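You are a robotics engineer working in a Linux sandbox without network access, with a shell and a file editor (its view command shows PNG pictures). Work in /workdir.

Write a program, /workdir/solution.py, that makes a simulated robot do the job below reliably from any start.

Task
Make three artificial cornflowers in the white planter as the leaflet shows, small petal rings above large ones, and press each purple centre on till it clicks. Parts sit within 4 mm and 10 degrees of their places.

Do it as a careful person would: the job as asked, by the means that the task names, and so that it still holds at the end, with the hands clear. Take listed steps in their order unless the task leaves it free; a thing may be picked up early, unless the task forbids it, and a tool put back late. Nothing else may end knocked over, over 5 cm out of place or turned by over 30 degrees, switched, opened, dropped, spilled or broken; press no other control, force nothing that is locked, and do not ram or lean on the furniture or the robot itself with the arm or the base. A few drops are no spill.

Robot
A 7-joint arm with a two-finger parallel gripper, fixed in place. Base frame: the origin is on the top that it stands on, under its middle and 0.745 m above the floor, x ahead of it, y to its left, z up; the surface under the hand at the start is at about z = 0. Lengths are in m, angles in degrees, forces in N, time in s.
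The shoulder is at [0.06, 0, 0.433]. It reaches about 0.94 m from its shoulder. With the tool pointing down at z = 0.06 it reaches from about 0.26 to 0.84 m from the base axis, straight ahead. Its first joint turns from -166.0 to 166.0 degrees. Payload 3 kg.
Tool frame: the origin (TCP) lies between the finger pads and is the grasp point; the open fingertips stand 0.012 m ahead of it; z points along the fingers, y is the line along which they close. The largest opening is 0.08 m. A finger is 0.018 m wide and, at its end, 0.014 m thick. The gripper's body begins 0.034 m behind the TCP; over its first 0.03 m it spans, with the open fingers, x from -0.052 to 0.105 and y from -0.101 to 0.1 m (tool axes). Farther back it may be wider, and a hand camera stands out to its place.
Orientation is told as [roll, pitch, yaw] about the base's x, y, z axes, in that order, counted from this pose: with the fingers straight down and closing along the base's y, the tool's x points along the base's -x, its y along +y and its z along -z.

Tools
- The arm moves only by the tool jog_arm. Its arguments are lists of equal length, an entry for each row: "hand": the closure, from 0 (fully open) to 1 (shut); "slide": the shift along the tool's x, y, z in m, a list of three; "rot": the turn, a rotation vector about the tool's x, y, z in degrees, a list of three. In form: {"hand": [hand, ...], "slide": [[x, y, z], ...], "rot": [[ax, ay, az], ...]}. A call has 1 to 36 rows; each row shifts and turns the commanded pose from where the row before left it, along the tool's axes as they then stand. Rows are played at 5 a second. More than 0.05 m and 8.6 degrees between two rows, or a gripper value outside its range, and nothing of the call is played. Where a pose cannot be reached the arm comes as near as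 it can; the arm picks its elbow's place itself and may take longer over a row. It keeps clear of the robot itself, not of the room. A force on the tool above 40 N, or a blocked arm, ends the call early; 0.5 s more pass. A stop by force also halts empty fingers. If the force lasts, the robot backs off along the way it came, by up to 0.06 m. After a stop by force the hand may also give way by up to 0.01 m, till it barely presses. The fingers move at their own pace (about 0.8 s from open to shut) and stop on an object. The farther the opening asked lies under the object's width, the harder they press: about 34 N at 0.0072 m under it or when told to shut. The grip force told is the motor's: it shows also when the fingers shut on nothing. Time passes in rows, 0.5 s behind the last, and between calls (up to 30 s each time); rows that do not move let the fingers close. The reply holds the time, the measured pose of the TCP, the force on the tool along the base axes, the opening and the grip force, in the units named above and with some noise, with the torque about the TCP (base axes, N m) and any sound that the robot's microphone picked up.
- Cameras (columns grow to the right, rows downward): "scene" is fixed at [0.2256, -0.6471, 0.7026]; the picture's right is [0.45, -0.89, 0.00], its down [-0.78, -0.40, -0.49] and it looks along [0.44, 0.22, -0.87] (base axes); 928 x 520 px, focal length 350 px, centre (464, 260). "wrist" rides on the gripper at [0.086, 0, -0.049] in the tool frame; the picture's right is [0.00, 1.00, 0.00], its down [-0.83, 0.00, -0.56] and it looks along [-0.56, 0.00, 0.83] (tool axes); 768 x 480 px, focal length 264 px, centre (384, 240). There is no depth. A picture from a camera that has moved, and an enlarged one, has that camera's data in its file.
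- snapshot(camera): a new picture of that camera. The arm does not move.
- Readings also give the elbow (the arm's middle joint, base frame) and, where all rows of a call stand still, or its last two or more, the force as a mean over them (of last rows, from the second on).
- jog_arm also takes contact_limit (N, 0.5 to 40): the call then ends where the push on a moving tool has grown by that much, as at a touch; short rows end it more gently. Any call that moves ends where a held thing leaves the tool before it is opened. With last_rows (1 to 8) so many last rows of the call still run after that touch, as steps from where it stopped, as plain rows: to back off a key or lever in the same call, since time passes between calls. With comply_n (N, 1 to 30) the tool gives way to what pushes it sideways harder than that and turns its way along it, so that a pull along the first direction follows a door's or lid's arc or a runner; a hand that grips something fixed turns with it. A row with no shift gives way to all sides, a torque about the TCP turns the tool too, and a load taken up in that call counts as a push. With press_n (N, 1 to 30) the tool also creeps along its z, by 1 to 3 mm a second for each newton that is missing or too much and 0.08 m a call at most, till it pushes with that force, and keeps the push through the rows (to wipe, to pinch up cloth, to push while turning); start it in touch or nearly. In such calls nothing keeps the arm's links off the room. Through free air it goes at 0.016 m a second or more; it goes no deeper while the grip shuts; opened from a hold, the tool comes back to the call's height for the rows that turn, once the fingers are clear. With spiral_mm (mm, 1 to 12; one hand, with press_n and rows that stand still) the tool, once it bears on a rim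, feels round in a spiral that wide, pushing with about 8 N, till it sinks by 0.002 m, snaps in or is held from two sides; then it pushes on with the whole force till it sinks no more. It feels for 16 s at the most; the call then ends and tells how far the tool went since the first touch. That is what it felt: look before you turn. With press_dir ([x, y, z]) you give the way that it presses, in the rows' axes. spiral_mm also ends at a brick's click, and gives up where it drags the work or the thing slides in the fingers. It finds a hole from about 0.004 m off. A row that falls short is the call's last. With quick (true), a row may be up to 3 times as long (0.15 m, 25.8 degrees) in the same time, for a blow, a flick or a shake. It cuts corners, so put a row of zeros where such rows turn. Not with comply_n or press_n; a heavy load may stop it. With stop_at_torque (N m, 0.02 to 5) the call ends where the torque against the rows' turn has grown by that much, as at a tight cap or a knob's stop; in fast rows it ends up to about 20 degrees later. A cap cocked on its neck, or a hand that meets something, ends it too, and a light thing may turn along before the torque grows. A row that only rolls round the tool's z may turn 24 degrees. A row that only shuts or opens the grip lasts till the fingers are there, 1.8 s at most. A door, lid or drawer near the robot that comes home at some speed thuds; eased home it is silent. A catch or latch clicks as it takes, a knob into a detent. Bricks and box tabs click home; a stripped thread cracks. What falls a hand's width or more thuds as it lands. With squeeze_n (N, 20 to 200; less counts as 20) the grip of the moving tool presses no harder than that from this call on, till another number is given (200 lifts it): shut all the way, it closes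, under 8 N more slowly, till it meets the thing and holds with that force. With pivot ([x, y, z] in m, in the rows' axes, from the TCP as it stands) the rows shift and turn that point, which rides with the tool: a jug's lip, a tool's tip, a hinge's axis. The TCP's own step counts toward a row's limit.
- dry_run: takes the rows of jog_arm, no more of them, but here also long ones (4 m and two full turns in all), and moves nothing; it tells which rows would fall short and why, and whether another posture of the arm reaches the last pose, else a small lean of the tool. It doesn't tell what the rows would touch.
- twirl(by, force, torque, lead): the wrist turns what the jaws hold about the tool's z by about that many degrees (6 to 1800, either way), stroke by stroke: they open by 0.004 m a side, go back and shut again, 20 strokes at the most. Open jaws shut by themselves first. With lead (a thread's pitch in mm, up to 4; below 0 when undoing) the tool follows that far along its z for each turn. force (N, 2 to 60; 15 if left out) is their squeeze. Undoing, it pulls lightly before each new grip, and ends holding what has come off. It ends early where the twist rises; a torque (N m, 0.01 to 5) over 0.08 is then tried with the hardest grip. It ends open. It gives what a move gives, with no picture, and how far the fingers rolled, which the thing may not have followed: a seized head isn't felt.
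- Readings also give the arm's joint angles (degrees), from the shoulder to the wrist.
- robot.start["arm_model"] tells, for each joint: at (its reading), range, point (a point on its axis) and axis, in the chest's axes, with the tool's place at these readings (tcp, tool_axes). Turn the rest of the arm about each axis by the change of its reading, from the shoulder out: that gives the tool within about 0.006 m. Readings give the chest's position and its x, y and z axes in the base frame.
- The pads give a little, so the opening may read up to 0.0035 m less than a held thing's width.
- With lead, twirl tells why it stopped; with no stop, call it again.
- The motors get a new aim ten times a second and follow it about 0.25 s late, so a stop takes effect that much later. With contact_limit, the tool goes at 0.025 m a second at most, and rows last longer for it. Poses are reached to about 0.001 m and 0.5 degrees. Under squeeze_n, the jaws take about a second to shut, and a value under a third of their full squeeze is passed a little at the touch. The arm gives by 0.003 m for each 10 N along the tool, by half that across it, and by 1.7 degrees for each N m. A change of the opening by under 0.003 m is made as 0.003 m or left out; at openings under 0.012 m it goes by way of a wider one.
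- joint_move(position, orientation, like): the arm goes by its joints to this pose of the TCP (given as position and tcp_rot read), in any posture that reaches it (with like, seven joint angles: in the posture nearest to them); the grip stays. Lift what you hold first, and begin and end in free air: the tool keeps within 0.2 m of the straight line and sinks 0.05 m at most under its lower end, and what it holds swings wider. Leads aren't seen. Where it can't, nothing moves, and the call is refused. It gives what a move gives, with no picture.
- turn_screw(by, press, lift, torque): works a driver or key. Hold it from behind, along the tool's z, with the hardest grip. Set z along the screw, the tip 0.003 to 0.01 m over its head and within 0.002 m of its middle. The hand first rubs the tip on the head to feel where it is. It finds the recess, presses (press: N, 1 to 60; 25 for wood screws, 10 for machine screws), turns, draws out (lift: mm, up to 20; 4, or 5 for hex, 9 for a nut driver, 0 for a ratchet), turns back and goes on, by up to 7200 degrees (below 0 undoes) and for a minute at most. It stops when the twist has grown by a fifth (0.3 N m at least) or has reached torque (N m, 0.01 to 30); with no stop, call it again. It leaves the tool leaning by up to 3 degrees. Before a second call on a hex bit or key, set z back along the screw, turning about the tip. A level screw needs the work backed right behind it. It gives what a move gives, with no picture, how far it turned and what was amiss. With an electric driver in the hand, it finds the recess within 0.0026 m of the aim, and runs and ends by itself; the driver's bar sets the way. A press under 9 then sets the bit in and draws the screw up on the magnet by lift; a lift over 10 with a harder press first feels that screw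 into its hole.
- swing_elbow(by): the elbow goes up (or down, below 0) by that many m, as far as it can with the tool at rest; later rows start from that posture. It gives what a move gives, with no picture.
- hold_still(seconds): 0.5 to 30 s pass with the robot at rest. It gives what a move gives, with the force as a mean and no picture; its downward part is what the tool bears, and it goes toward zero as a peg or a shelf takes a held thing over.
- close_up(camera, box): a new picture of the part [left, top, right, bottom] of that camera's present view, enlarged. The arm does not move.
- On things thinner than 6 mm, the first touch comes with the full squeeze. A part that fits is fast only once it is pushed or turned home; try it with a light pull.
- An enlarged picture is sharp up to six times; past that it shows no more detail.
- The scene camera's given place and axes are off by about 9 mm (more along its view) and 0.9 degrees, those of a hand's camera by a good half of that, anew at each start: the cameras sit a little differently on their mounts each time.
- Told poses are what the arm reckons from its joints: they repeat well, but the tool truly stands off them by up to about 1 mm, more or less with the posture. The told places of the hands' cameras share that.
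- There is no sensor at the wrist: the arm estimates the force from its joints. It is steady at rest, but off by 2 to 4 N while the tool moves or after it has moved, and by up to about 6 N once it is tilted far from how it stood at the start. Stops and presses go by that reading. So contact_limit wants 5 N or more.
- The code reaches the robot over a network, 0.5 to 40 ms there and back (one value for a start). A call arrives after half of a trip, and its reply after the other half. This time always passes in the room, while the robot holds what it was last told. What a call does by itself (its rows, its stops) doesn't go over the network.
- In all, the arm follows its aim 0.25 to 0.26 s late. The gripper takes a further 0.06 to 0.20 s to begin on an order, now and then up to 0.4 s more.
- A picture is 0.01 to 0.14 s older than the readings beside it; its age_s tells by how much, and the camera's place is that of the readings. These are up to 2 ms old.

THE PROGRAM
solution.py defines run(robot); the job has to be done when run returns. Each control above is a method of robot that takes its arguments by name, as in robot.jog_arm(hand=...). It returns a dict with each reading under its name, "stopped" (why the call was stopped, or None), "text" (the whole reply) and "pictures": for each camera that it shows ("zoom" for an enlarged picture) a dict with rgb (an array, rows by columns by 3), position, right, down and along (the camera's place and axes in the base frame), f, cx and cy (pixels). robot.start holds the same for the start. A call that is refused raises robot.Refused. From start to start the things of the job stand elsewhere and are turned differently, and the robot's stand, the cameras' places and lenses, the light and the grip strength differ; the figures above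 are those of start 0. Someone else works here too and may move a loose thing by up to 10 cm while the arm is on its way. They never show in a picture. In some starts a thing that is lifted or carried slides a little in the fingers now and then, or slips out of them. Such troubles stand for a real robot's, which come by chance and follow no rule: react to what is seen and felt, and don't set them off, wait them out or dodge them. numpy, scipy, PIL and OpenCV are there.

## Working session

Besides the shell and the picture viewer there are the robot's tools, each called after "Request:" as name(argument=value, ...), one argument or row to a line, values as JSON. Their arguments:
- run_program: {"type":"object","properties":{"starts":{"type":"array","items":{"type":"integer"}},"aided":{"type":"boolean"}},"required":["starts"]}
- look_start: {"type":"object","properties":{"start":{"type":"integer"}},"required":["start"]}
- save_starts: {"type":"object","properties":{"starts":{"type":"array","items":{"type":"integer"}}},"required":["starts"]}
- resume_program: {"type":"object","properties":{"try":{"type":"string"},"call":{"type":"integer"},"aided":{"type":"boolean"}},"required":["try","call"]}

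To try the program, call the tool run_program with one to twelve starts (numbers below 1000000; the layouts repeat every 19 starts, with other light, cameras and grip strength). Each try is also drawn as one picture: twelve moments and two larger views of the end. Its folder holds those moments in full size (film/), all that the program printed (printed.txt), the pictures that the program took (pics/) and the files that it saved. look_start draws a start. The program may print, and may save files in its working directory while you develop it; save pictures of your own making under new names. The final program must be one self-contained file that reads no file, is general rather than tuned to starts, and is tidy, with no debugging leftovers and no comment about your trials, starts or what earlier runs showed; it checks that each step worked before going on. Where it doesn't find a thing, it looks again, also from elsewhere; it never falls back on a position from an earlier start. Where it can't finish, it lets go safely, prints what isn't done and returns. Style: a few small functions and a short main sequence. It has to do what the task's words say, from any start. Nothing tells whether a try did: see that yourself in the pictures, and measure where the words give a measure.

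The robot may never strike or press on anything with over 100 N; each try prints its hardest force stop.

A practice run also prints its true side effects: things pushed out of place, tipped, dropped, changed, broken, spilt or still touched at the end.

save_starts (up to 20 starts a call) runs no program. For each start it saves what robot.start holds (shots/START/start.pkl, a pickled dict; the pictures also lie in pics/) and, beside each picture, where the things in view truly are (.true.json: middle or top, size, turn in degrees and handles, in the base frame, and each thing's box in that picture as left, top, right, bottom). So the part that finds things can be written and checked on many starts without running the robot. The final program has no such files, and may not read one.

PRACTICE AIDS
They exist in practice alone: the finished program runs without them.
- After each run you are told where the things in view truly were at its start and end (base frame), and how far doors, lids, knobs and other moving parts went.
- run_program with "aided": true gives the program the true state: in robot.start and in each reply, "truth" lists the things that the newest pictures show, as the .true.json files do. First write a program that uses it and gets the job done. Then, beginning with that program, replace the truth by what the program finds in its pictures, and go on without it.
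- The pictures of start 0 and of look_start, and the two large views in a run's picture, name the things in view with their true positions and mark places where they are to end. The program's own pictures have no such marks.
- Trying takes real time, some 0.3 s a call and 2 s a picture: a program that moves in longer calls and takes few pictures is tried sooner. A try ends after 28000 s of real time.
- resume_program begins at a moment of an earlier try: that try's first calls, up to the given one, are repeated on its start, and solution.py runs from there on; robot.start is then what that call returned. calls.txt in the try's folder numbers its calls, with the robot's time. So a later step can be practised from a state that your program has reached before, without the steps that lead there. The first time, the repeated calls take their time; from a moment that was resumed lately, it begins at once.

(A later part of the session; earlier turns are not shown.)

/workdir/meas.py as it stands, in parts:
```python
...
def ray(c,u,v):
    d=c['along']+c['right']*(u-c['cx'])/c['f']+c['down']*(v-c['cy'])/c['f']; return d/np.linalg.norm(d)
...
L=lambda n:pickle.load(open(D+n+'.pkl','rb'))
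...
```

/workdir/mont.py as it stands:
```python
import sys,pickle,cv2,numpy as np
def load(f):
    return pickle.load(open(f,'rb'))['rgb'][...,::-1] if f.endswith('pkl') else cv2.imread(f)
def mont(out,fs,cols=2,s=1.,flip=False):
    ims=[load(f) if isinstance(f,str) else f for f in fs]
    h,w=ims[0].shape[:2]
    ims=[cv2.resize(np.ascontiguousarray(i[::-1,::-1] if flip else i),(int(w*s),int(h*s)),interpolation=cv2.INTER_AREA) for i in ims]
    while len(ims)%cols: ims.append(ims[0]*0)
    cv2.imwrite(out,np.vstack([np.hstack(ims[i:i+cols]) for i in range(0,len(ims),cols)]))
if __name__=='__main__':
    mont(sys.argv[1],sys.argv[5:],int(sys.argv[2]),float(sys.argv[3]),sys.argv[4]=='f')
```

View /workdir/v/a.png

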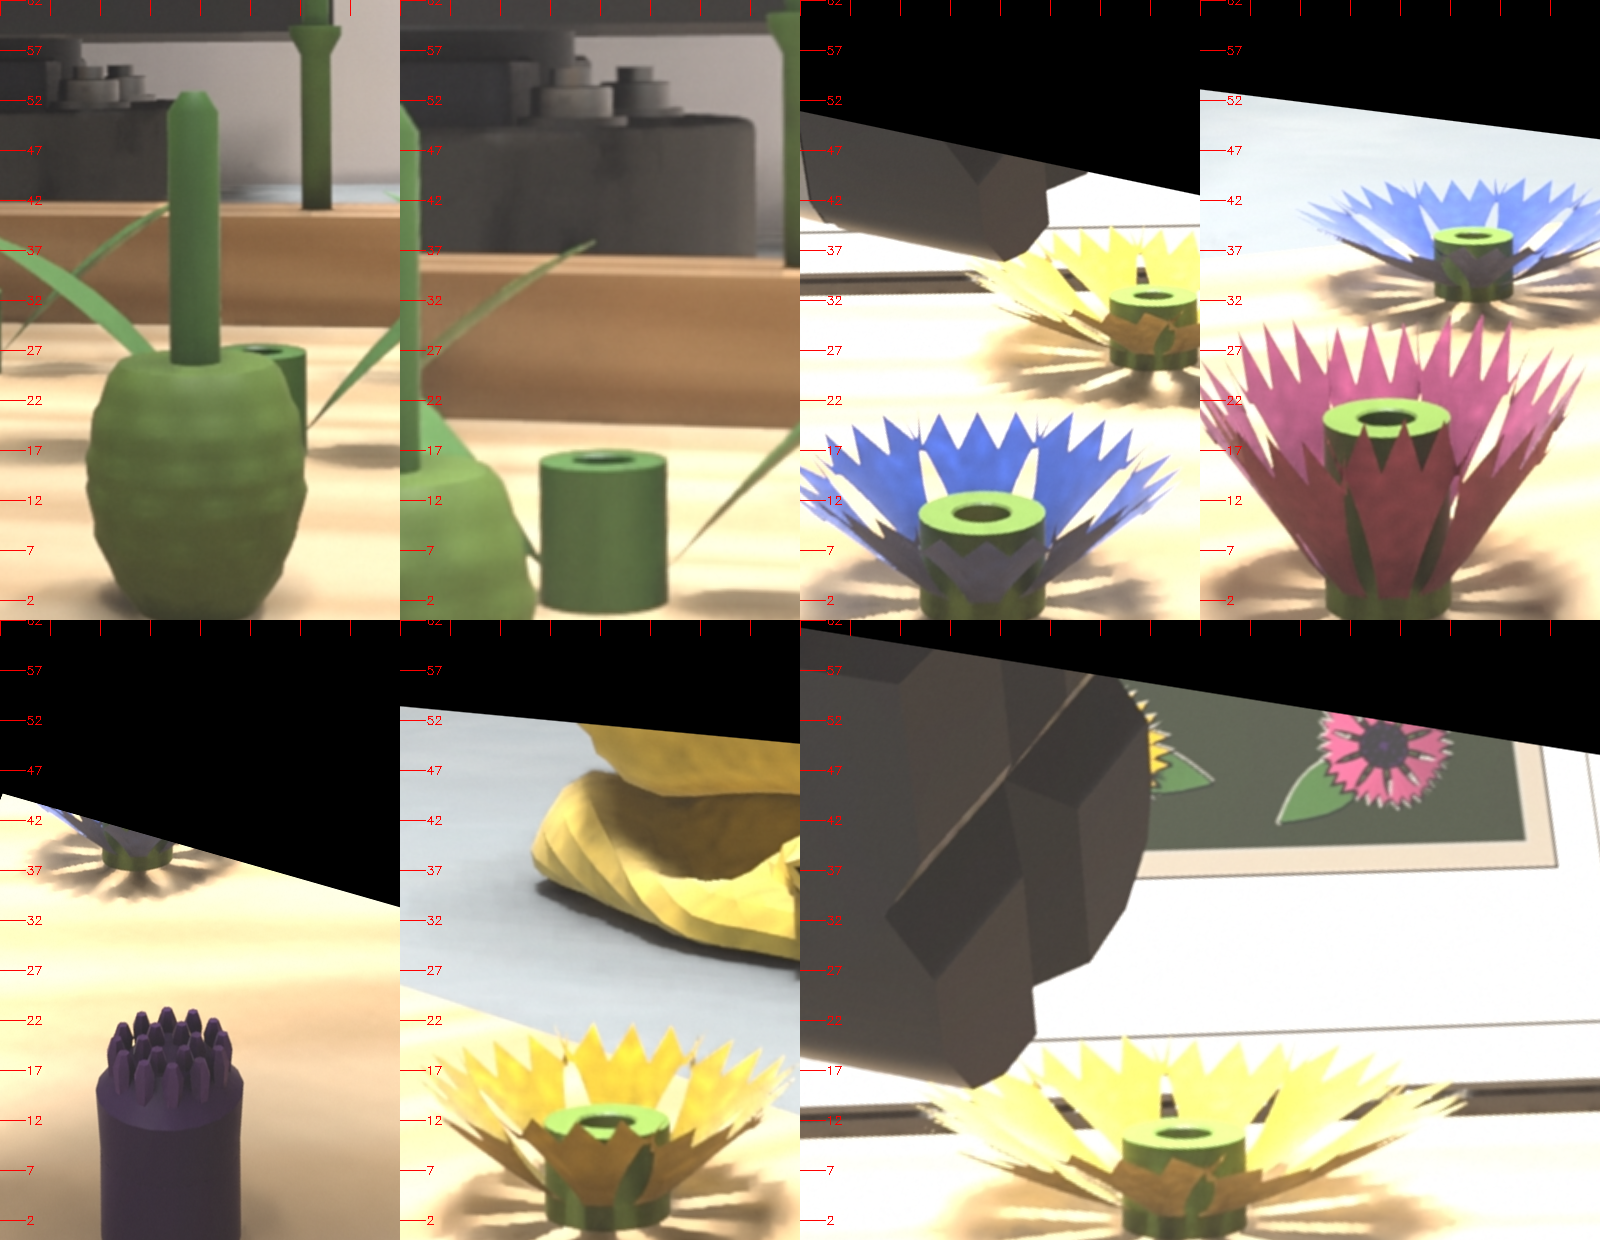

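View /workdir/v/b.png

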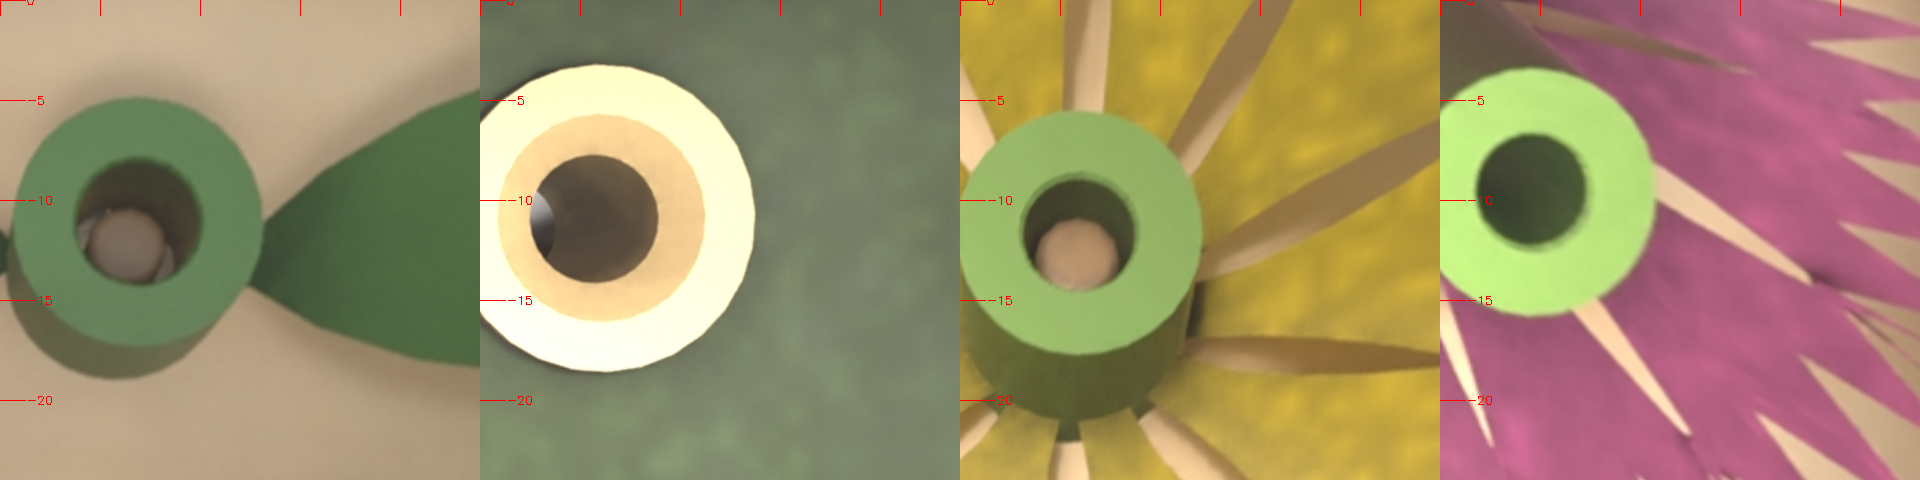

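```bash
cd /workdir; cat > lib.py <<'EOF'
import numpy as np, cv2, pickle
from scipy.spatial.transform import Rotation as Rot
R0 = np.diag([-1., 1., -1.])
def orient(yaw=0., roll=0., pitch=0.):
    return Rot.from_euler('xyz', [roll, pitch, yaw], degrees=True).as_matrix() @ R0
def rot_of(r):
    return Rot.from_euler('xyz', r['tcp_rot'], degrees=True).as_matrix() @ R0
def brief(r):
    extra = [l for l in r['text'].split('\n') if l.split(':')[0] not in ('time_s', 'position', 'tcp_rot', 'force', 'torque', 'width', 'grip_force', 'joint angles', 'elbow', 'chest position', 'chest axes', "joints allow a turn about the tool's z of")]
    return f"t={r['time_s']} p={r['position']} r={r['tcp_rot']} F={r['force']} w={r['width']} g={r['grip_force']} {r['stopped'] or ''} {extra or ''}"
class Arm:
    def __init__(s, robot):
        s.robot = robot; s.last = robot.start
        s.hand = float(np.clip(1 - s.last['width'] / .08, 0, 1))
        if s.last['grip_force'] > 3: s.hand = 1.
        s.Rt = s.R
    @property
    def p(s): return np.array(s.last['position'], float)
    @property
    def R(s): return rot_of(s.last)
    def go(s, p=None, R=None, hand=None, step=.04, turn=8., **kw):
        p = s.p if p is None else np.array(p, float); R = s.Rt if R is None else R
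        s.Rt = R
        hand = s.hand if hand is None else hand
        rv = Rot.from_matrix(s.R.T @ R).as_rotvec(degrees=True)
        n = max(1, int(np.ceil(max(np.linalg.norm(p - s.p) / step, np.linalg.norm(rv) / turn))))
        d = (p - s.p) / n; dR = Rot.from_rotvec(rv / n, degrees=True).as_matrix()
        rows = []; Rc = s.R
        for i in range(n):
            rows.append((Rc.T @ d).tolist()); Rc = Rc @ dR
        for k in range(0, n, 36):
            sl = rows[k:k + 36]
            s.last = s.robot.jog_arm(hand=[hand] * len(sl), slide=sl, rot=[(rv / n).tolist()] * len(sl), **kw)
            if s.last['stopped']: break
        s.hand = hand
        return s.last
    def fine(s, p, R=None, **kw):
        s.go(p, R, **kw)
        for _ in range(3):
            s.wait(.5)
            if np.linalg.norm(s.p - p) < .0002: break
            s.go(p)
        return s.last
    def wait(s, t=.5):
        s.last = s.robot.hold_still(seconds=t); return s.last
    def grip(s, width, **kw):
        s.hand = float(np.clip(1 - width / .08, 0, 1))
        s.last = s.robot.jog_arm(hand=[s.hand] * 3, slide=[[0, 0, 0]] * 3, rot=[[0, 0, 0]] * 3, **kw); return s.last
def project(c, P):
    d = np.asarray(P, float) - c['position']
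    z = d @ c['along']
    return np.stack([c['cx'] + c['f'] * (d @ c['right']) / z, c['cy'] + c['f'] * (d @ c['down']) / z], -1)
def zoom_at(robot, cam, P, z=6., name='wrist'):
    u, v = project(cam, P); H, W = cam['rgb'].shape[:2]
    w, h = W / z / 2, H / z / 2
    u = np.clip(u, w, W - w); v = np.clip(v, h, H - h)
    return robot.close_up(camera=name, box=[float(u - w), float(v - h), float(u + w), float(v + h)])['pictures']['zoom']
def save(name, c):
    pickle.dump(c, open(name + '.pkl', 'wb'))
def snap(robot, name='wrist'):
    return robot.snapshot(camera=name)['pictures'][name]
def inhand(robot, name):
    r = robot.close_up(camera='wrist', box=[264, 260, 504, 410]); save(name, r['pictures']['zoom']); return r
def truth(r, word):
    return [(t['name'], t['centre'], t['yaw'], t['tilt'], t['foot_top_z']) for t in r.get('truth', []) if word in t['name']]
EOF
python3 - <<'EOF'
from meas import *
c=L('socket')
for u,v in [(386,125),(390,309)]:
    d=ray(c,u,v); print(c['position']+d*(.057-.004-c['position'][2])/d[2])
EOF
cat lib.py > solution.py; cat >> solution.py <<'EOF'
def run(robot):
    a = Arm(robot); P = lambda tag, r: print(tag, brief(r))
    a.go([.3, -.3, .32], orient(-45)); a.go([.213, -.234, .22])
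    a.grip(.03)
    P('at', a.fine([.214, -.234, .155])); inhand(robot, 'a0')
    P('grip', a.grip(0, squeeze_n=20)); P('w', a.wait(1)); r = inhand(robot, 'a1'); print(truth(r, 'long'))
    P('lift', a.go(a.p + [0, 0, .03], step=.005)); P('w', a.wait(1))
    a.go(a.p + [0, 0, .05]); P('over', a.fine([.418, -.302, .215])); r = inhand(robot, 'a2'); print(truth(r, 'long'))
    r = robot.snapshot(camera='wrist'); save('a3', r['pictures']['wrist'])
    for k in range(3):
        P('down', a.go(a.p - [0, 0, .06], contact_limit=6 + 5 * k, step=.004)); P('w', a.wait(1))
        r = robot.snapshot(camera='scene'); print(truth(r, 'long'))
    P('up', a.go(a.p + [0, 0, .002]))
    P('open', a.grip(.03)); a.go(a.p + [0, 0, .04]); r = robot.snapshot(camera='wrist'); print(truth(r, 'long'))
    # rings
    a.go([.5, -.3, .27]); a.go([.655, -.244, .2], orient(0)); a.grip(.018); a.fine([.655, -.244, .04])
    P('ring down', a.go([.655, -.244, .0215], contact_limit=5, step=.002)); P('w', a.wait(1)); inhand(robot, 'a4')
    a.go([.655, -.244, .045]); a.grip(.08); P('at', a.fine([.655, -.244, .0225]))
    P('grip', a.grip(0, squeeze_n=20)); P('w', a.wait(2)); inhand(robot, 'a5')
    P('lift', a.go(a.p + [0, 0, .03], step=.005)); P('w', a.wait(1)); r = inhand(robot, 'a6'); print(truth(r, 'large y'))
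    a.go([.655, -.244, .023], step=.005); a.grip(.08); a.go([.655, -.244, .07])
    a.fine([.701, -.354, .07]); P('at', a.fine([.701, -.354, .028]))
    P('grip', a.grip(0, squeeze_n=20)); P('w', a.wait(2))
    P('lift', a.go(a.p + [0, 0, .03], step=.005)); P('w', a.wait(1)); r = inhand(robot, 'a7'); print(truth(r, 'pink'))
    a.go([.701, -.354, .0285], step=.005); a.grip(.08); a.go([.701, -.354, .08])
    a.go([.5, -.4, .28]); a.go([.13, -.351, .28]); a.grip(.035); a.fine([.13, -.351, .06], orient(-2)); P('at', a.fine([.13, -.351, .022]))
    P('grip', a.grip(0, squeeze_n=20)); P('w', a.wait(2))
    P('lift', a.go(a.p + [0, 0, .03], step=.005)); P('w', a.wait(1)); r = inhand(robot, 'a8'); print(truth(r, 'leaf'))
    for yaw in (-90, -45, 0):
      for p in ([.066, -.22, .12], [.066, -.22, .2]):
        Rr = a.R; print(yaw, p, robot.dry_run(hand=[1, 1], slide=[(Rr.T @ (np.array(p) - a.p)).tolist(), [0, 0, 0]], rot=[[0, 0, 0], Rot.from_matrix(Rr.T @ orient(yaw)).as_rotvec(degrees=True).tolist()]))
EOF
```

```text
[ 0.41221476 -0.30107644  0.053     ]
[ 0.5025721 -0.2982851  0.053    ]
```

Request:
run_program(
  starts=[5],
  aided=true,
)

```text
start 5: the program ran to its end; ended at 137 s after 120 calls; force stops 1, the hardest at 57 N; side effects: fl leaves2 is still touched; picture: runs/004_start5/film.png
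truly, at the start (base frame, m): flower planter middle [0.418, -0.302, 0.029], turned 2.0 degrees; short flower stem middle [0.14, -0.226, 0.073], turned -5.0 degrees; leaf pair middle [0.079, -0.291, 0.024], turned 3.0 degrees; flower cup middle [0.05, -0.409, 0.033], turned -5.0 degrees; large blue petal ring middle [0.765, -0.248, 0.015], turned -2.0 degrees; small blue petal ring middle [0.625, -0.331, 0.016], turned -2.0 degrees; long flower stem middle [0.213, -0.234, 0.091], turned -5.0 degrees; leaf pair middle [0.19, -0.3, 0.024], turned -11.0 degrees; flower cup middle [0.125, -0.415, 0.033], turned -5.0 degrees; large yellow petal ring middle [0.655, -0.244, 0.015], turned -2.0 degrees; small yellow petal ring middle [0.777, -0.337, 0.016], turned -2.0 degrees; short flower stem middle [0.066, -0.22, 0.073], turned -5.0 degrees; leaf pair middle [0.13, -0.351, 0.024], turned -2.0 degrees; flower cup middle [0.2, -0.421, 0.033], turned -5.0 degrees; pink bud ring middle [0.701, -0.354, 0.02], turned -2.0 degrees; flower centre middle [0.623, -0.426, 0.017], turned -2.0 degrees
truly, at the end (base frame, m): flower planter middle [0.418, -0.302, 0.029], turned 2.0 degrees; short flower stem middle [0.14, -0.225, 0.073], turned -5.0 degrees; leaf pair middle [0.078, -0.29, 0.024], turned 3.0 degrees; flower cup middle [0.049, -0.408, 0.033], turned -5.0 degrees; large blue petal ring middle [0.765, -0.248, 0.015], turned -2.0 degrees; small blue petal ring middle [0.625, -0.331, 0.016], turned -2.0 degrees; long flower stem middle [0.212, -0.233, 0.091], turned -5.0 degrees; leaf pair middle [0.19, -0.299, 0.024], turned -11.0 degrees; flower cup middle [0.123, -0.414, 0.033], turned -5.0 degrees; large yellow petal ring middle [0.655, -0.244, 0.015], turned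 -1.0 degrees; small yellow petal ring middle [0.777, -0.337, 0.016], turned -2.0 degrees; leaf pair middle [0.129, -0.349, 0.047], turned -2.0 degrees; flower cup middle [0.199, -0.42, 0.033], turned -5.0 degrees; pink bud ring middle [0.701, -0.355, 0.02], turned -2.0 degrees; flower centre middle [0.623, -0.426, 0.017], turned -2.0 degrees; flower centre middle [0.698, -0.429, 0.017], turned -2.0 degrees
: joint 4 at its end (1 is at the shoulder); short by 0.038 m and 0.0 degrees; another posture of the arm reaches the last pose)', 'truth': [{'name': 'flower planter', 'centre': [0.418, -0.302, 0.029], 'size': [0.28, 0.08, 0.057], 'yaw': 2.0, 'tilt': 0, 'foot_top_z': [0.0, 0.057]}, {'name': 'short flower stem', 'centre': [0.14, -0.225, 0.073], 'size': [0.011, 0.011, 0.13], 'yaw': -5.0, 'tilt': 0, 'foot_top_z': [0.008, 0.138]}, {'name': 'leaf pair', 'centre': [0.078, -0.29, 0.024], 'size': [0.082, 0.015, 0.032], 'yaw': 3.0, 'tilt': 0, 'foot_top_z': [0.008, 0.04]}, {'name': 'flower cup', 'centre': [0.049, -0.408, 0.033], 'size': [0.021, 0.021, 0.05], 'yaw': -5.0, 'tilt': 0, 'foot_top_z': [0.008, 0.059]}, {'name': 'large blue petal ring', 'centre': [0.765, -0.248, 0.015], 'size': [0.056, 0.057, 0.014], 'yaw': -2.0, 'tilt': 0, 'foot_top_z': [0.008, 0.022]}, {'name': 'small blue petal ring', 'centre': [0.625, -0.331, 0.016], 'size': [0.04, 0.04, 0.015], 'yaw': -2.0, 'tilt': 0, 'foot_top_z': [0.008, 0.023]}, {'name': 'long flower stem', 'centre': [0.212, -0.233, 0.091], 'size': [0.011, 0.011, 0.165], 'yaw': -5.0, 'tilt': 3, 'foot_top_z': [0.008, 0.173]}, {'name': 'leaf pair', 'centre': [0.19, -0.299, 0.024], 'size': [0.082, 0.015, 0.032], 'yaw': -11.0, 'tilt': 0, 'foot_top_z': [0.008, 0.04]}, {'name': 'flower cup', 'centre': [0.123, -0.414, 0.033], 'size': [0.021, 0.021, 0.05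], 'yaw': -5.0, 'tilt': 0, 'foot_top_z': [0.008, 0.059]}, {'name': 'large yellow petal ring', 'centre': [0.655, -0.244, 0.015], 'size': [0.056, 0.057, 0.014], 'yaw': -1.0, 'tilt': 0, 'foot_top_z': [0.008, 0.022]}, {'name': 'small yellow petal ring', 'centre': [0.777, -0.337, 0.016], 'size': [0.04, 0.04, 0.015], 'yaw': -2.0, 'tilt': 0, 'foot_top_z': [0.008, 0.023]}, {'name': 'short flower stem', 'centre': [0.065, -0.218, 0.073], 'size': [0.011, 0.011, 0.13], 'yaw': -5.0, 'tilt': 0, 'foot_top_z': [0.008, 0.138]}, {'name': 'leaf pair', 'centre': [0.129, -0.349, 0.047], 'size': [0.082, 0.015, 0.032], 'yaw': -2.0, 'tilt': 2, 'foot_top_z': [0.031, 0.063]}, {'name': 'flower cup', 'centre': [0.199, -0.42, 0.033], 'size': [0.021, 0.021, 0.05], 'yaw': -5.0, 'tilt': 0, 'foot_top_z': [0.008, 0.059]}, {'name': 'pink bud ring', 'centre': [0.701, -0.355, 0.02], 'size': [0.041, 0.041, 0.025], 'yaw': -2.0, 'tilt': 0, 'foot_top_z': [0.008, 0.033]}, {'name': 'flower centre', 'centre': [0.623, -0.426, 0.017], 'size': [0.014, 0.014, 0.017], 'yaw': -2.0, 'tilt': 0, 'foot_top_z': [0.008, 0.025]}], 'pictures': {}}
```

```bash
cd /workdir; D=runs/004_start5; cut -c1-330 $D/printed.txt;  python3 mont.py v/a.png 3 .7 f $D/a?.pkl
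```

```text
at t=13.2 p=[0.213, -0.2345, 0.1968] r=[0.0, -0.1, -45.0] F=[-0.7, -0.5, 0.5] w=0.0304 g=0.0  ["out of reach, approached as far as the arm can: row 1 (row 1: the arm would meet the robot's body; short by 0.021 m and 0.0 degrees)"]
grip t=15.3 p=[0.213, -0.2345, 0.1968] r=[0.0, -0.1, -45.0] F=[-0.7, -0.5, 0.5] w=0.0 g=11.9  ['mean force: [-0.71, -0.49, 0.5]']
w t=16.9 p=[0.213, -0.2345, 0.1968] r=[0.0, -0.1, -45.0] F=[-0.7, -0.5, 0.5] w=0.0 g=11.5  ['mean force: [-0.7, -0.5, 0.5]']
[('long flower stem', [0.213, -0.234, 0.091], -5.0, 2, [0.008, 0.173])]
lift t=18.6 p=[0.2128, -0.2344, 0.2265] r=[0.0, -0.1, -45.0] F=[-0.7, 0.0, 0.7] w=0.0 g=12.1  
w t=20.2 p=[0.2128, -0.2345, 0.2266] r=[0.0, -0.1, -45.0] F=[-0.7, 0.0, 0.7] w=0.0 g=11.4  ['mean force: [-0.73, 0.01, 0.7]']
over t=28.6 p=[0.4184, -0.3027, 0.2152] r=[0.1, -0.1, -45.0] F=[-0.8, -0.5, 2.2] w=0.0 g=11.8  
[('long flower stem', [0.213, -0.234, 0.091], -5.0, 2, [0.008, 0.173])]
down t=32.2 p=[0.4178, -0.3027, 0.1548] r=[0.1, -0.1, -45.0] F=[-0.2, 0.7, 1.5] w=0.0 g=11.7  
w t=33.7 p=[0.4178, -0.3025, 0.1549] r=[0.1, -0.1, -45.0] F=[-0.2, 0.7, 1.5] w=0.0 g=11.4  ['mean force: [-0.26, 0.69, 1.51]']
[('long flower stem', [0.213, -0.234, 0.091], -5.0, 2, [0.008, 0.173])]
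down t=37.3 p=[0.4174, -0.3022, 0.0949] r=[-0.2, 0.2, -45.0] F=[-0.3, 0.6, 1.4] w=0.0 g=12.0  
w t=38.8 p=[0.4174, -0.3022, 0.0948] r=[-0.2, 0.2, -45.0] F=[-0.3, 0.6, 1.4] w=0.0 g=12.0  ['mean force: [-0.28, 0.59, 1.39]']
[('long flower stem', [0.213, -0.234, 0.091], -5.0, 2, [0.008, 0.173])]
down t=41.1 p=[0.4178, -0.3027, 0.0673] r=[-0.1, 0.1, -45.0] F=[0.8, -0.4, 2.0] w=0.0 g=0.1 stopped in row 9: the force on the tool passed its limit at 57 N (the readings are from after the stop); the commanded pose is now the measured one ['stops so far: 1, the hardest at 57 N', 'stopped in row 9: the force on the tool passed i
w t=42.6 p=[0.4175, -0.3025, 0.0674] r=[-0.1, 0.1, -45.0] F=[0.5, -0.3, 2.0] w=0.0 g=0.0  ['mean force: [0.55, -0.32, 2.09]', 'stops so far: 1, the hardest at 57 N']
[('long flower stem', [0.213, -0.234, 0.091], -5.0, 2, [0.008, 0.173])]
up t=43.4 p=[0.4174, -0.3026, 0.0697] r=[-0.1, 0.1, -45.0] F=[-0.4, -0.8, 1.8] w=0.0 g=0.1  ['stops so far: 1, the hardest at 57 N']
open t=44.9 p=[0.4173, -0.3026, 0.0696] r=[-0.1, 0.1, -45.0] F=[-0.4, -0.8, 1.8] w=0.03 g=0.0  ['mean force: [-0.4, -0.84, 1.8]', 'stops so far: 1, the hardest at 57 N']
[('long flower stem', [0.213, -0.234, 0.091], -5.0, 2, [0.008, 0.173])]
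ring down t=59.6 p=[0.6553, -0.2444, 0.0345] r=[-0.1, 0.1, 0.0] F=[0.4, -1.6, 1.9] w=0.0182 g=0.0 stopped in row 6: the force on the tool changed by as much as was asked; the commanded pose now lies on the row's line, as far along as the tool got ['stops so far: 1, the hardest at 57 N', "stopped in row 6: the force on the tool c
w t=61.1 p=[0.6554, -0.2444, 0.0345] r=[-0.2, 0.0, 0.0] F=[0.4, -1.6, 1.7] w=0.0182 g=0.0  ['mean force: [0.38, -1.52, 1.77]', 'stops so far: 1, the hardest at 57 N']
at t=69.7 p=[0.6546, -0.2439, 0.0232] r=[0.3, -0.1, 0.0] F=[-0.1, -1.1, 1.5] w=0.0802 g=0.0  ['stops so far: 1, the hardest at 57 N']
grip t=71.9 p=[0.6545, -0.2439, 0.0231] r=[0.3, 0.0, -0.4] F=[0.2, -1.3, 1.4] w=0.0547 g=18.4  ['mean force: [0.13, -1.27, 1.33]', 'stops so far: 1, the hardest at 57 N']
w t=74.4 p=[0.6545, -0.2439, 0.0231] r=[0.3, 0.0, -0.4] F=[0.2, -1.3, 1.4] w=0.0547 g=18.5  ['mean force: [0.19, -1.33, 1.34]', 'stops so far: 1, the hardest at 57 N']
lift t=76.2 p=[0.6546, -0.2438, 0.0526] r=[0.3, -0.1, 0.1] F=[-1.1, -1.4, 1.2] w=0.0547 g=18.4  ['stops so far: 1, the hardest at 57 N']
w t=77.7 p=[0.6546, -0.2438, 0.0525] r=[0.3, -0.1, 0.1] F=[-1.1, -1.4, 1.3] w=0.0547 g=18.8  ['mean force: [-1.14, -1.42, 1.33]', 'stops so far: 1, the hardest at 57 N']
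[('large yellow petal ring', [0.656, -0.244, 0.045], -1.0, 0, [0.038, 0.052])]
at t=95.3 p=[0.7009, -0.3541, 0.0285] r=[0.0, -0.1, 0.1] F=[-1.4, -0.5, 1.7] w=0.0798 g=0.1  ['stops so far: 1, the hardest at 57 N']
grip t=97.8 p=[0.7009, -0.3539, 0.0283] r=[0.0, -0.1, 0.0] F=[-1.8, -0.9, 2.2] w=0.0395 g=16.8  ['mean force: [-1.66, -0.87, 2.03]', 'stops so far: 1, the hardest at 57 N']
w t=100.3 p=[0.7009, -0.3539, 0.0283] r=[0.0, -0.1, 0.0] F=[-1.8, -1.0, 2.2] w=0.0395 g=16.7  ['mean force: [-1.8, -0.92, 2.19]', 'stops so far: 1, the hardest at 57 N']
lift t=102.0 p=[0.701, -0.3542, 0.058] r=[0.0, 0.0, 0.0] F=[0.3, 0.0, 1.2] w=0.0395 g=16.8  ['stops so far: 1, the hardest at 57 N']
w t=103.6 p=[0.701, -0.3542, 0.058] r=[0.0, 0.0, 0.0] F=[0.3, 0.0, 1.2] w=0.0395 g=17.2  ['mean force: [0.26, 0.05, 1.23]', 'stops so far: 1, the hardest at 57 N']
[('pink bud ring', [0.701, -0.355, 0.05], -2.0, 0, [0.038, 0.062])]
at t=129.1 p=[0.1302, -0.3517, 0.0238] r=[-0.4, -0.2, -2.0] F=[1.4, -2.9, 18.5] w=0.035 g=0.0  ['stops so far: 1, the hardest at 57 N']
grip t=131.4 p=[0.1299, -0.3513, 0.0239] r=[-0.3, -0.3, -1.9] F=[1.3, -1.8, 20.8] w=0.0118 g=17.0  ['mean force: [0.91, -2.88, 19.52]', 'stops so far: 1, the hardest at 57 N']
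w t=134.0 p=[0.1298, -0.3513, 0.0239] r=[-0.2, -0.3, -1.9] F=[1.3, -1.4, 21.5] w=0.0118 g=17.4  ['mean force: [1.21, -2.04, 20.16]', 'stops so far: 1, the hardest at 57 N']
lift t=135.7 p=[0.1291, -0.3486, 0.0467] r=[1.6, 0.0, -1.9] F=[0.2, 0.0, 1.4] w=0.0118 g=16.8  ['stops so far: 1, the hardest at 57 N']
w t=137.2 p=[0.129, -0.3488, 0.0467] r=[1.6, 0.0, -1.9] F=[0.3, 0.0, 1.4] w=0.0118 g=16.9  ['mean force: [0.25, 0.01, 1.35]', 'stops so far: 1, the hardest at 57 N']
[('leaf pair', [0.078, -0.29, 0.024], 3.0, 0, [0.008, 0.04]), ('leaf pair', [0.19, -0.299, 0.024], -11.0, 0, [0.008, 0.04]), ('leaf pair', [0.129, -0.349, 0.047], -2.0, 2, [0.031, 0.063])]
-90 [0.066, -0.22, 0.12] {'stopped': None, 'text': 'every row is in reach', 'every row is in reach': '', 'truth': [{'name': 'flower planter', 'centre': [0.418, -0.302, 0.029], 'size': [0.28, 0.08, 0.057], 'yaw': 2.0, 'tilt': 0, 'foot_top_z': [0.0, 0.057]}, {'name': 'short flower stem', 'centre': [0.14, -0.225, 0.073], 'size': [0
-90 [0.066, -0.22, 0.2] {'stopped': None, 'text': 'would fall short: row 1, 2 (row 1: joint 4 at its end (1 is at the shoulder); short by 0.038 m and 0.0 degrees; another posture of the arm reaches the last pose)', 'would fall short': 'row 1, 2 (row 1: joint 4 at its end (1 is at the shoulder); short by 0.038 m and 0.0 degrees; 
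-45 [0.066, -0.22, 0.12] {'stopped': None, 'text': 'every row is in reach', 'every row is in reach': '', 'truth': [{'name': 'flower planter', 'centre': [0.418, -0.302, 0.029], 'size': [0.28, 0.08, 0.057], 'yaw': 2.0, 'tilt': 0, 'foot_top_z': [0.0, 0.057]}, {'name': 'short flower stem', 'centre': [0.14, -0.225, 0.073], 'size': [0
-45 [0.066, -0.22, 0.2] {'stopped': None, 'text': 'would fall short: row 1, 2 (row 1: joint 4 at its end (1 is at the shoulder); short by 0.038 m and 0.0 degrees; another posture of the arm reaches the last pose)', 'would fall short': 'row 1, 2 (row 1: joint 4 at its end (1 is at the shoulder); short by 0.038 m and 0.0 degrees; 
0 [0.066, -0.22, 0.12] {'stopped': None, 'text': 'every row is in reach', 'every row is in reach': '', 'truth': [{'name': 'flower planter', 'centre': [0.418, -0.302, 0.029], 'size': [0.28, 0.08, 0.057], 'yaw': 2.0, 'tilt': 0, 'foot_top_z': [0.0, 0.057]}, {'name': 'short flower stem', 'centre': [0.14, -0.225, 0.073], 'size': [0.0
0 [0.066, -0.22, 0.2] {'stopped': None, 'text': 'would fall short: row 1, 2 (row 1: joint 4 at its end (1 is at the shoulder); short by 0.038 m and 0.0 degrees; another posture of the arm reaches the last pose)', 'would fall short': 'row 1, 2 (row 1: joint 4 at its end (1 is at the shoulder); short by 0.038 m and 0.0 degrees; an
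```

View /workdir/v/a.png

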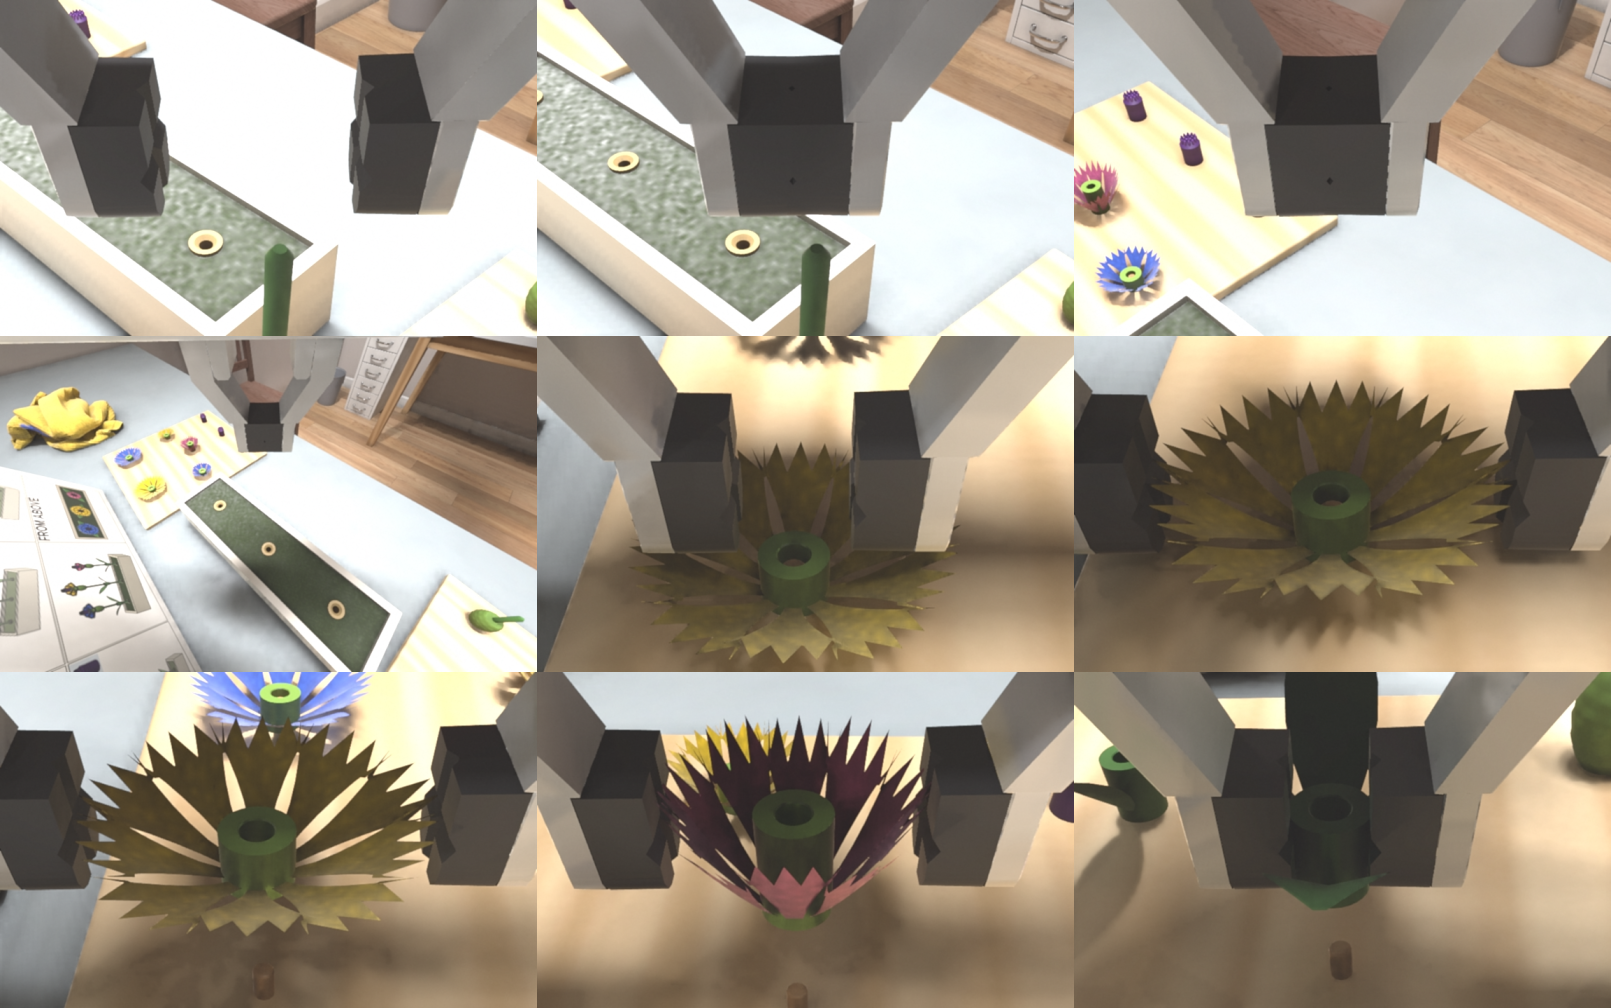

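```bash
cd /workdir; cat > leaflet.py <<'EOF'
from meas import *
import json
c=L('leaflet')
# leaflet plane from its lower corners (on the table)
def on(c,u,v,z):
    d=ray(c,u,v); return c['position']+d*(z-c['position'][2])/d[2]
print(on(c,768-175,480-329,0.002),on(c,768-713,480-341,0.002))
im=cv2.imread('runs/002_start5/pics/004_wrist.png'); j={k:np.array(v) for k,v in json.load(open('runs/002_start5/pics/004_wrist.json')).items()}
print(on(j,495,99,0.002),on(j,94,87,0.002))
s={k:np.array(v) for k,v in json.load(open('runs/002_start5/pics/001_zoom.json')).items()}
def tri(rs):
    A=sum(np.eye(3)-np.outer(d,d) for p,d in rs); b=sum((np.eye(3)-np.outer(d,d))@p for p,d in rs); return np.linalg.solve(A,b)
print('top',tri([(j['position'],ray(j,493,377)),(s['position'],ray(s,122,35))]),tri([(j['position'],ray(j,85,381)),(s['position'],ray(s,827,38))]))
ims=[]
for k in range(19):
    d=pickle.load(open(f'shots/{k}/start.pkl','rb'))
    for cam in ('scene','wrist'):
        c=d['pictures'][cam]
        a=np.arange(.25,.66,.001); t=np.arange(.30,-.03,-.001)
        X=np.stack([a[None,:]+0*t[:,None],-.165+t[:,None]*np.sin(.44)+0*a[None,:],t[:,None]*np.cos(.44)+0*a[None,:]],-1)
        e=X-c['position']; kk=np.maximum(e@c['along'],1e-3)
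        o=cv2.remap(c['rgb'],(c['cx']-.5+c['f']*(e@c['right'])/kk).astype('f4'),(c['cy']-.5+c['f']*(e@c['down'])/kk).astype('f4'),cv2.INTER_CUBIC)[...,::-1]
        ims.append(np.ascontiguousarray(o[150:]))
        cv2.putText(ims[-1],str(k),(5,20),0,.7,(0,0,255),2)
while len(ims)%4: ims.append(ims[0]*0)
cv2.imwrite('v/a.png',np.vstack([np.hstack(ims[i:i+4]) for i in range(0,len(ims),4)]))
EOF
python3 leaflet.py
```

```text
[ 0.31149166 -0.17317394  0.002     ] [ 0.73283069 -0.18232485  0.002     ]
[ 0.31086787 -0.1728874   0.002     ] [ 0.72960936 -0.18327539  0.002     ]
top [ 0.30939292 -0.01269388  0.25830057] [ 0.72147576 -0.03682863  0.26467475]
```

View /workdir/v/a.png

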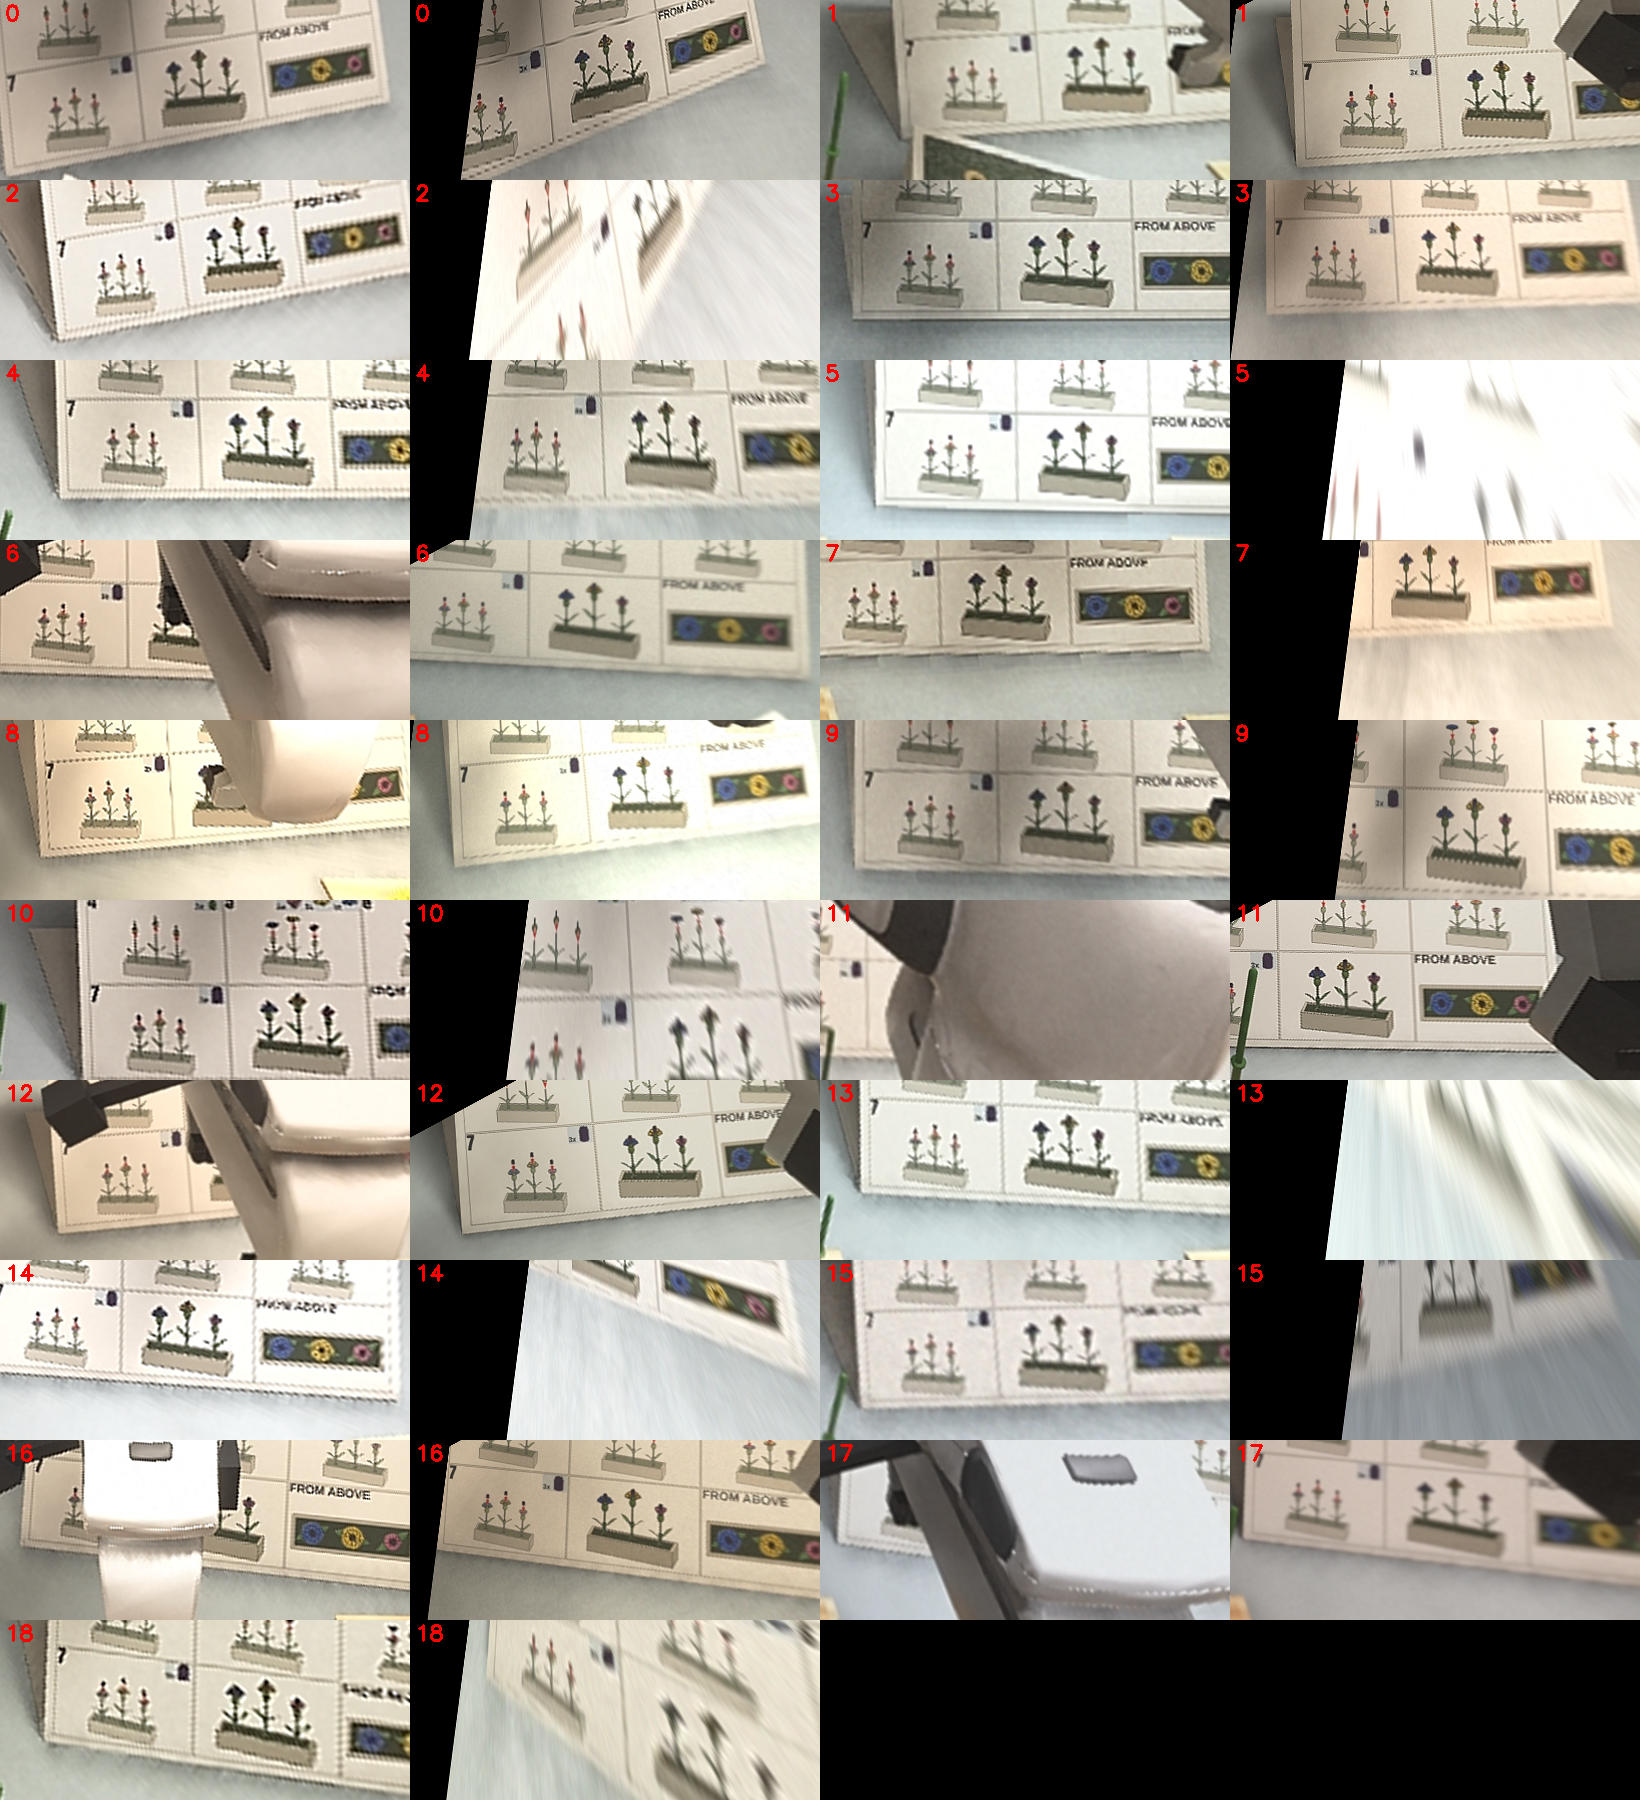

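```bash
cd /workdir; cat lib.py > solution.py; cat >> solution.py <<'EOF'
CAM = np.array([.086, 0, -.049])
def run(robot):
    a = Arm(robot); P = lambda tag, r: print(tag, brief(r)[:260])
    a.go([a.p[0], a.p[1], max(a.p[2], .34)]); a.go([.42, -.36, .36], orient(90, pitch=15)); a.wait(.5)
    r = robot.snapshot(camera='wrist'); c = r['pictures']['wrist']; save('survey', c); T = r['truth']; save('truth', T)
    for k, x in enumerate((0, 192, 384)):
        save(f'survey{k}', robot.close_up(camera='wrist', box=[x, 40, x + 384, 280])['pictures']['zoom'])
    get = lambda w: sorted([np.array(t['centre']) for t in T if w in t['name']], key=lambda p: p[0])
    S = get('planter')[0]; S[2] = .056
    for k, (yaw, pitch, h) in enumerate([(90, 0, .13), (130, 0, .16), (50, -20, .1), (-10, 0, .15), (-60, 20, .13), (-90, -20, .09), (-90, 0, .16), (-130, 0, .12)]):
        P('cal', a.go(S + [0, 0, h], orient(yaw, pitch=pitch))); a.wait(.5)
        save(f'cal{k}', zoom_at(robot, c | dict(position=a.p + a.R @ CAM, right=a.R[:, 1], down=a.R @ [-.83, 0, -.56], along=a.R @ [-.56, 0, .83]), S, 1.4))
    a.go(S + [0, 0, .2]); a.go([.3, -.36, .26], orient(90))
    def look(tag, X, yaw, pitch, h, z, above=False):
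        R = orient(yaw, pitch=pitch); p = X + [0, 0, h] - (R @ CAM if above else 0)
        P(tag, a.go(p, R)); a.wait(.5)
        save(tag, zoom_at(robot, c | dict(position=a.p + a.R @ CAM, right=a.R[:, 1], down=a.R @ [-.83, 0, -.56], along=a.R @ [-.56, 0, .83]), X, z))
    for i, X in enumerate(get('stem')[::-1]):
        if X[2] < .05: continue
        X = X.copy(); X[2] = 2 * X[2] - .008; az = np.degrees(np.arctan2(X[1], X[0] - .06)) + 180
        a.go([a.p[0], a.p[1], .215])
        for j, d in enumerate((-35, 35)): look(f'stem{i}{j}', X, az + d, -21, .05, 2)
    a.go([.14, -.4, .25], orient(90))
    for i, X in enumerate(get('leaf') + get('cup')): look(f'green{i}', X, 90, 0, .26 if i < 3 else .2, 4, True)
    a.go([.4, -.4, .25]); a.go([.6, -.33, .2], orient(150))
    for i, X in enumerate(get('ring') + get('centre')): look(f'petal{i}', X, 150, 20, .14, 3, True)
    a.go([.6, -.3, .25], orient(90)); a.go([.64, -.19, .17], orient(90, pitch=-15)); a.wait(.5)
    c = snap(robot); save('leaflet', zoom_at(robot, c, [.66, -.15, .045], 2.6))
EOF
```

```text
(no output)
```

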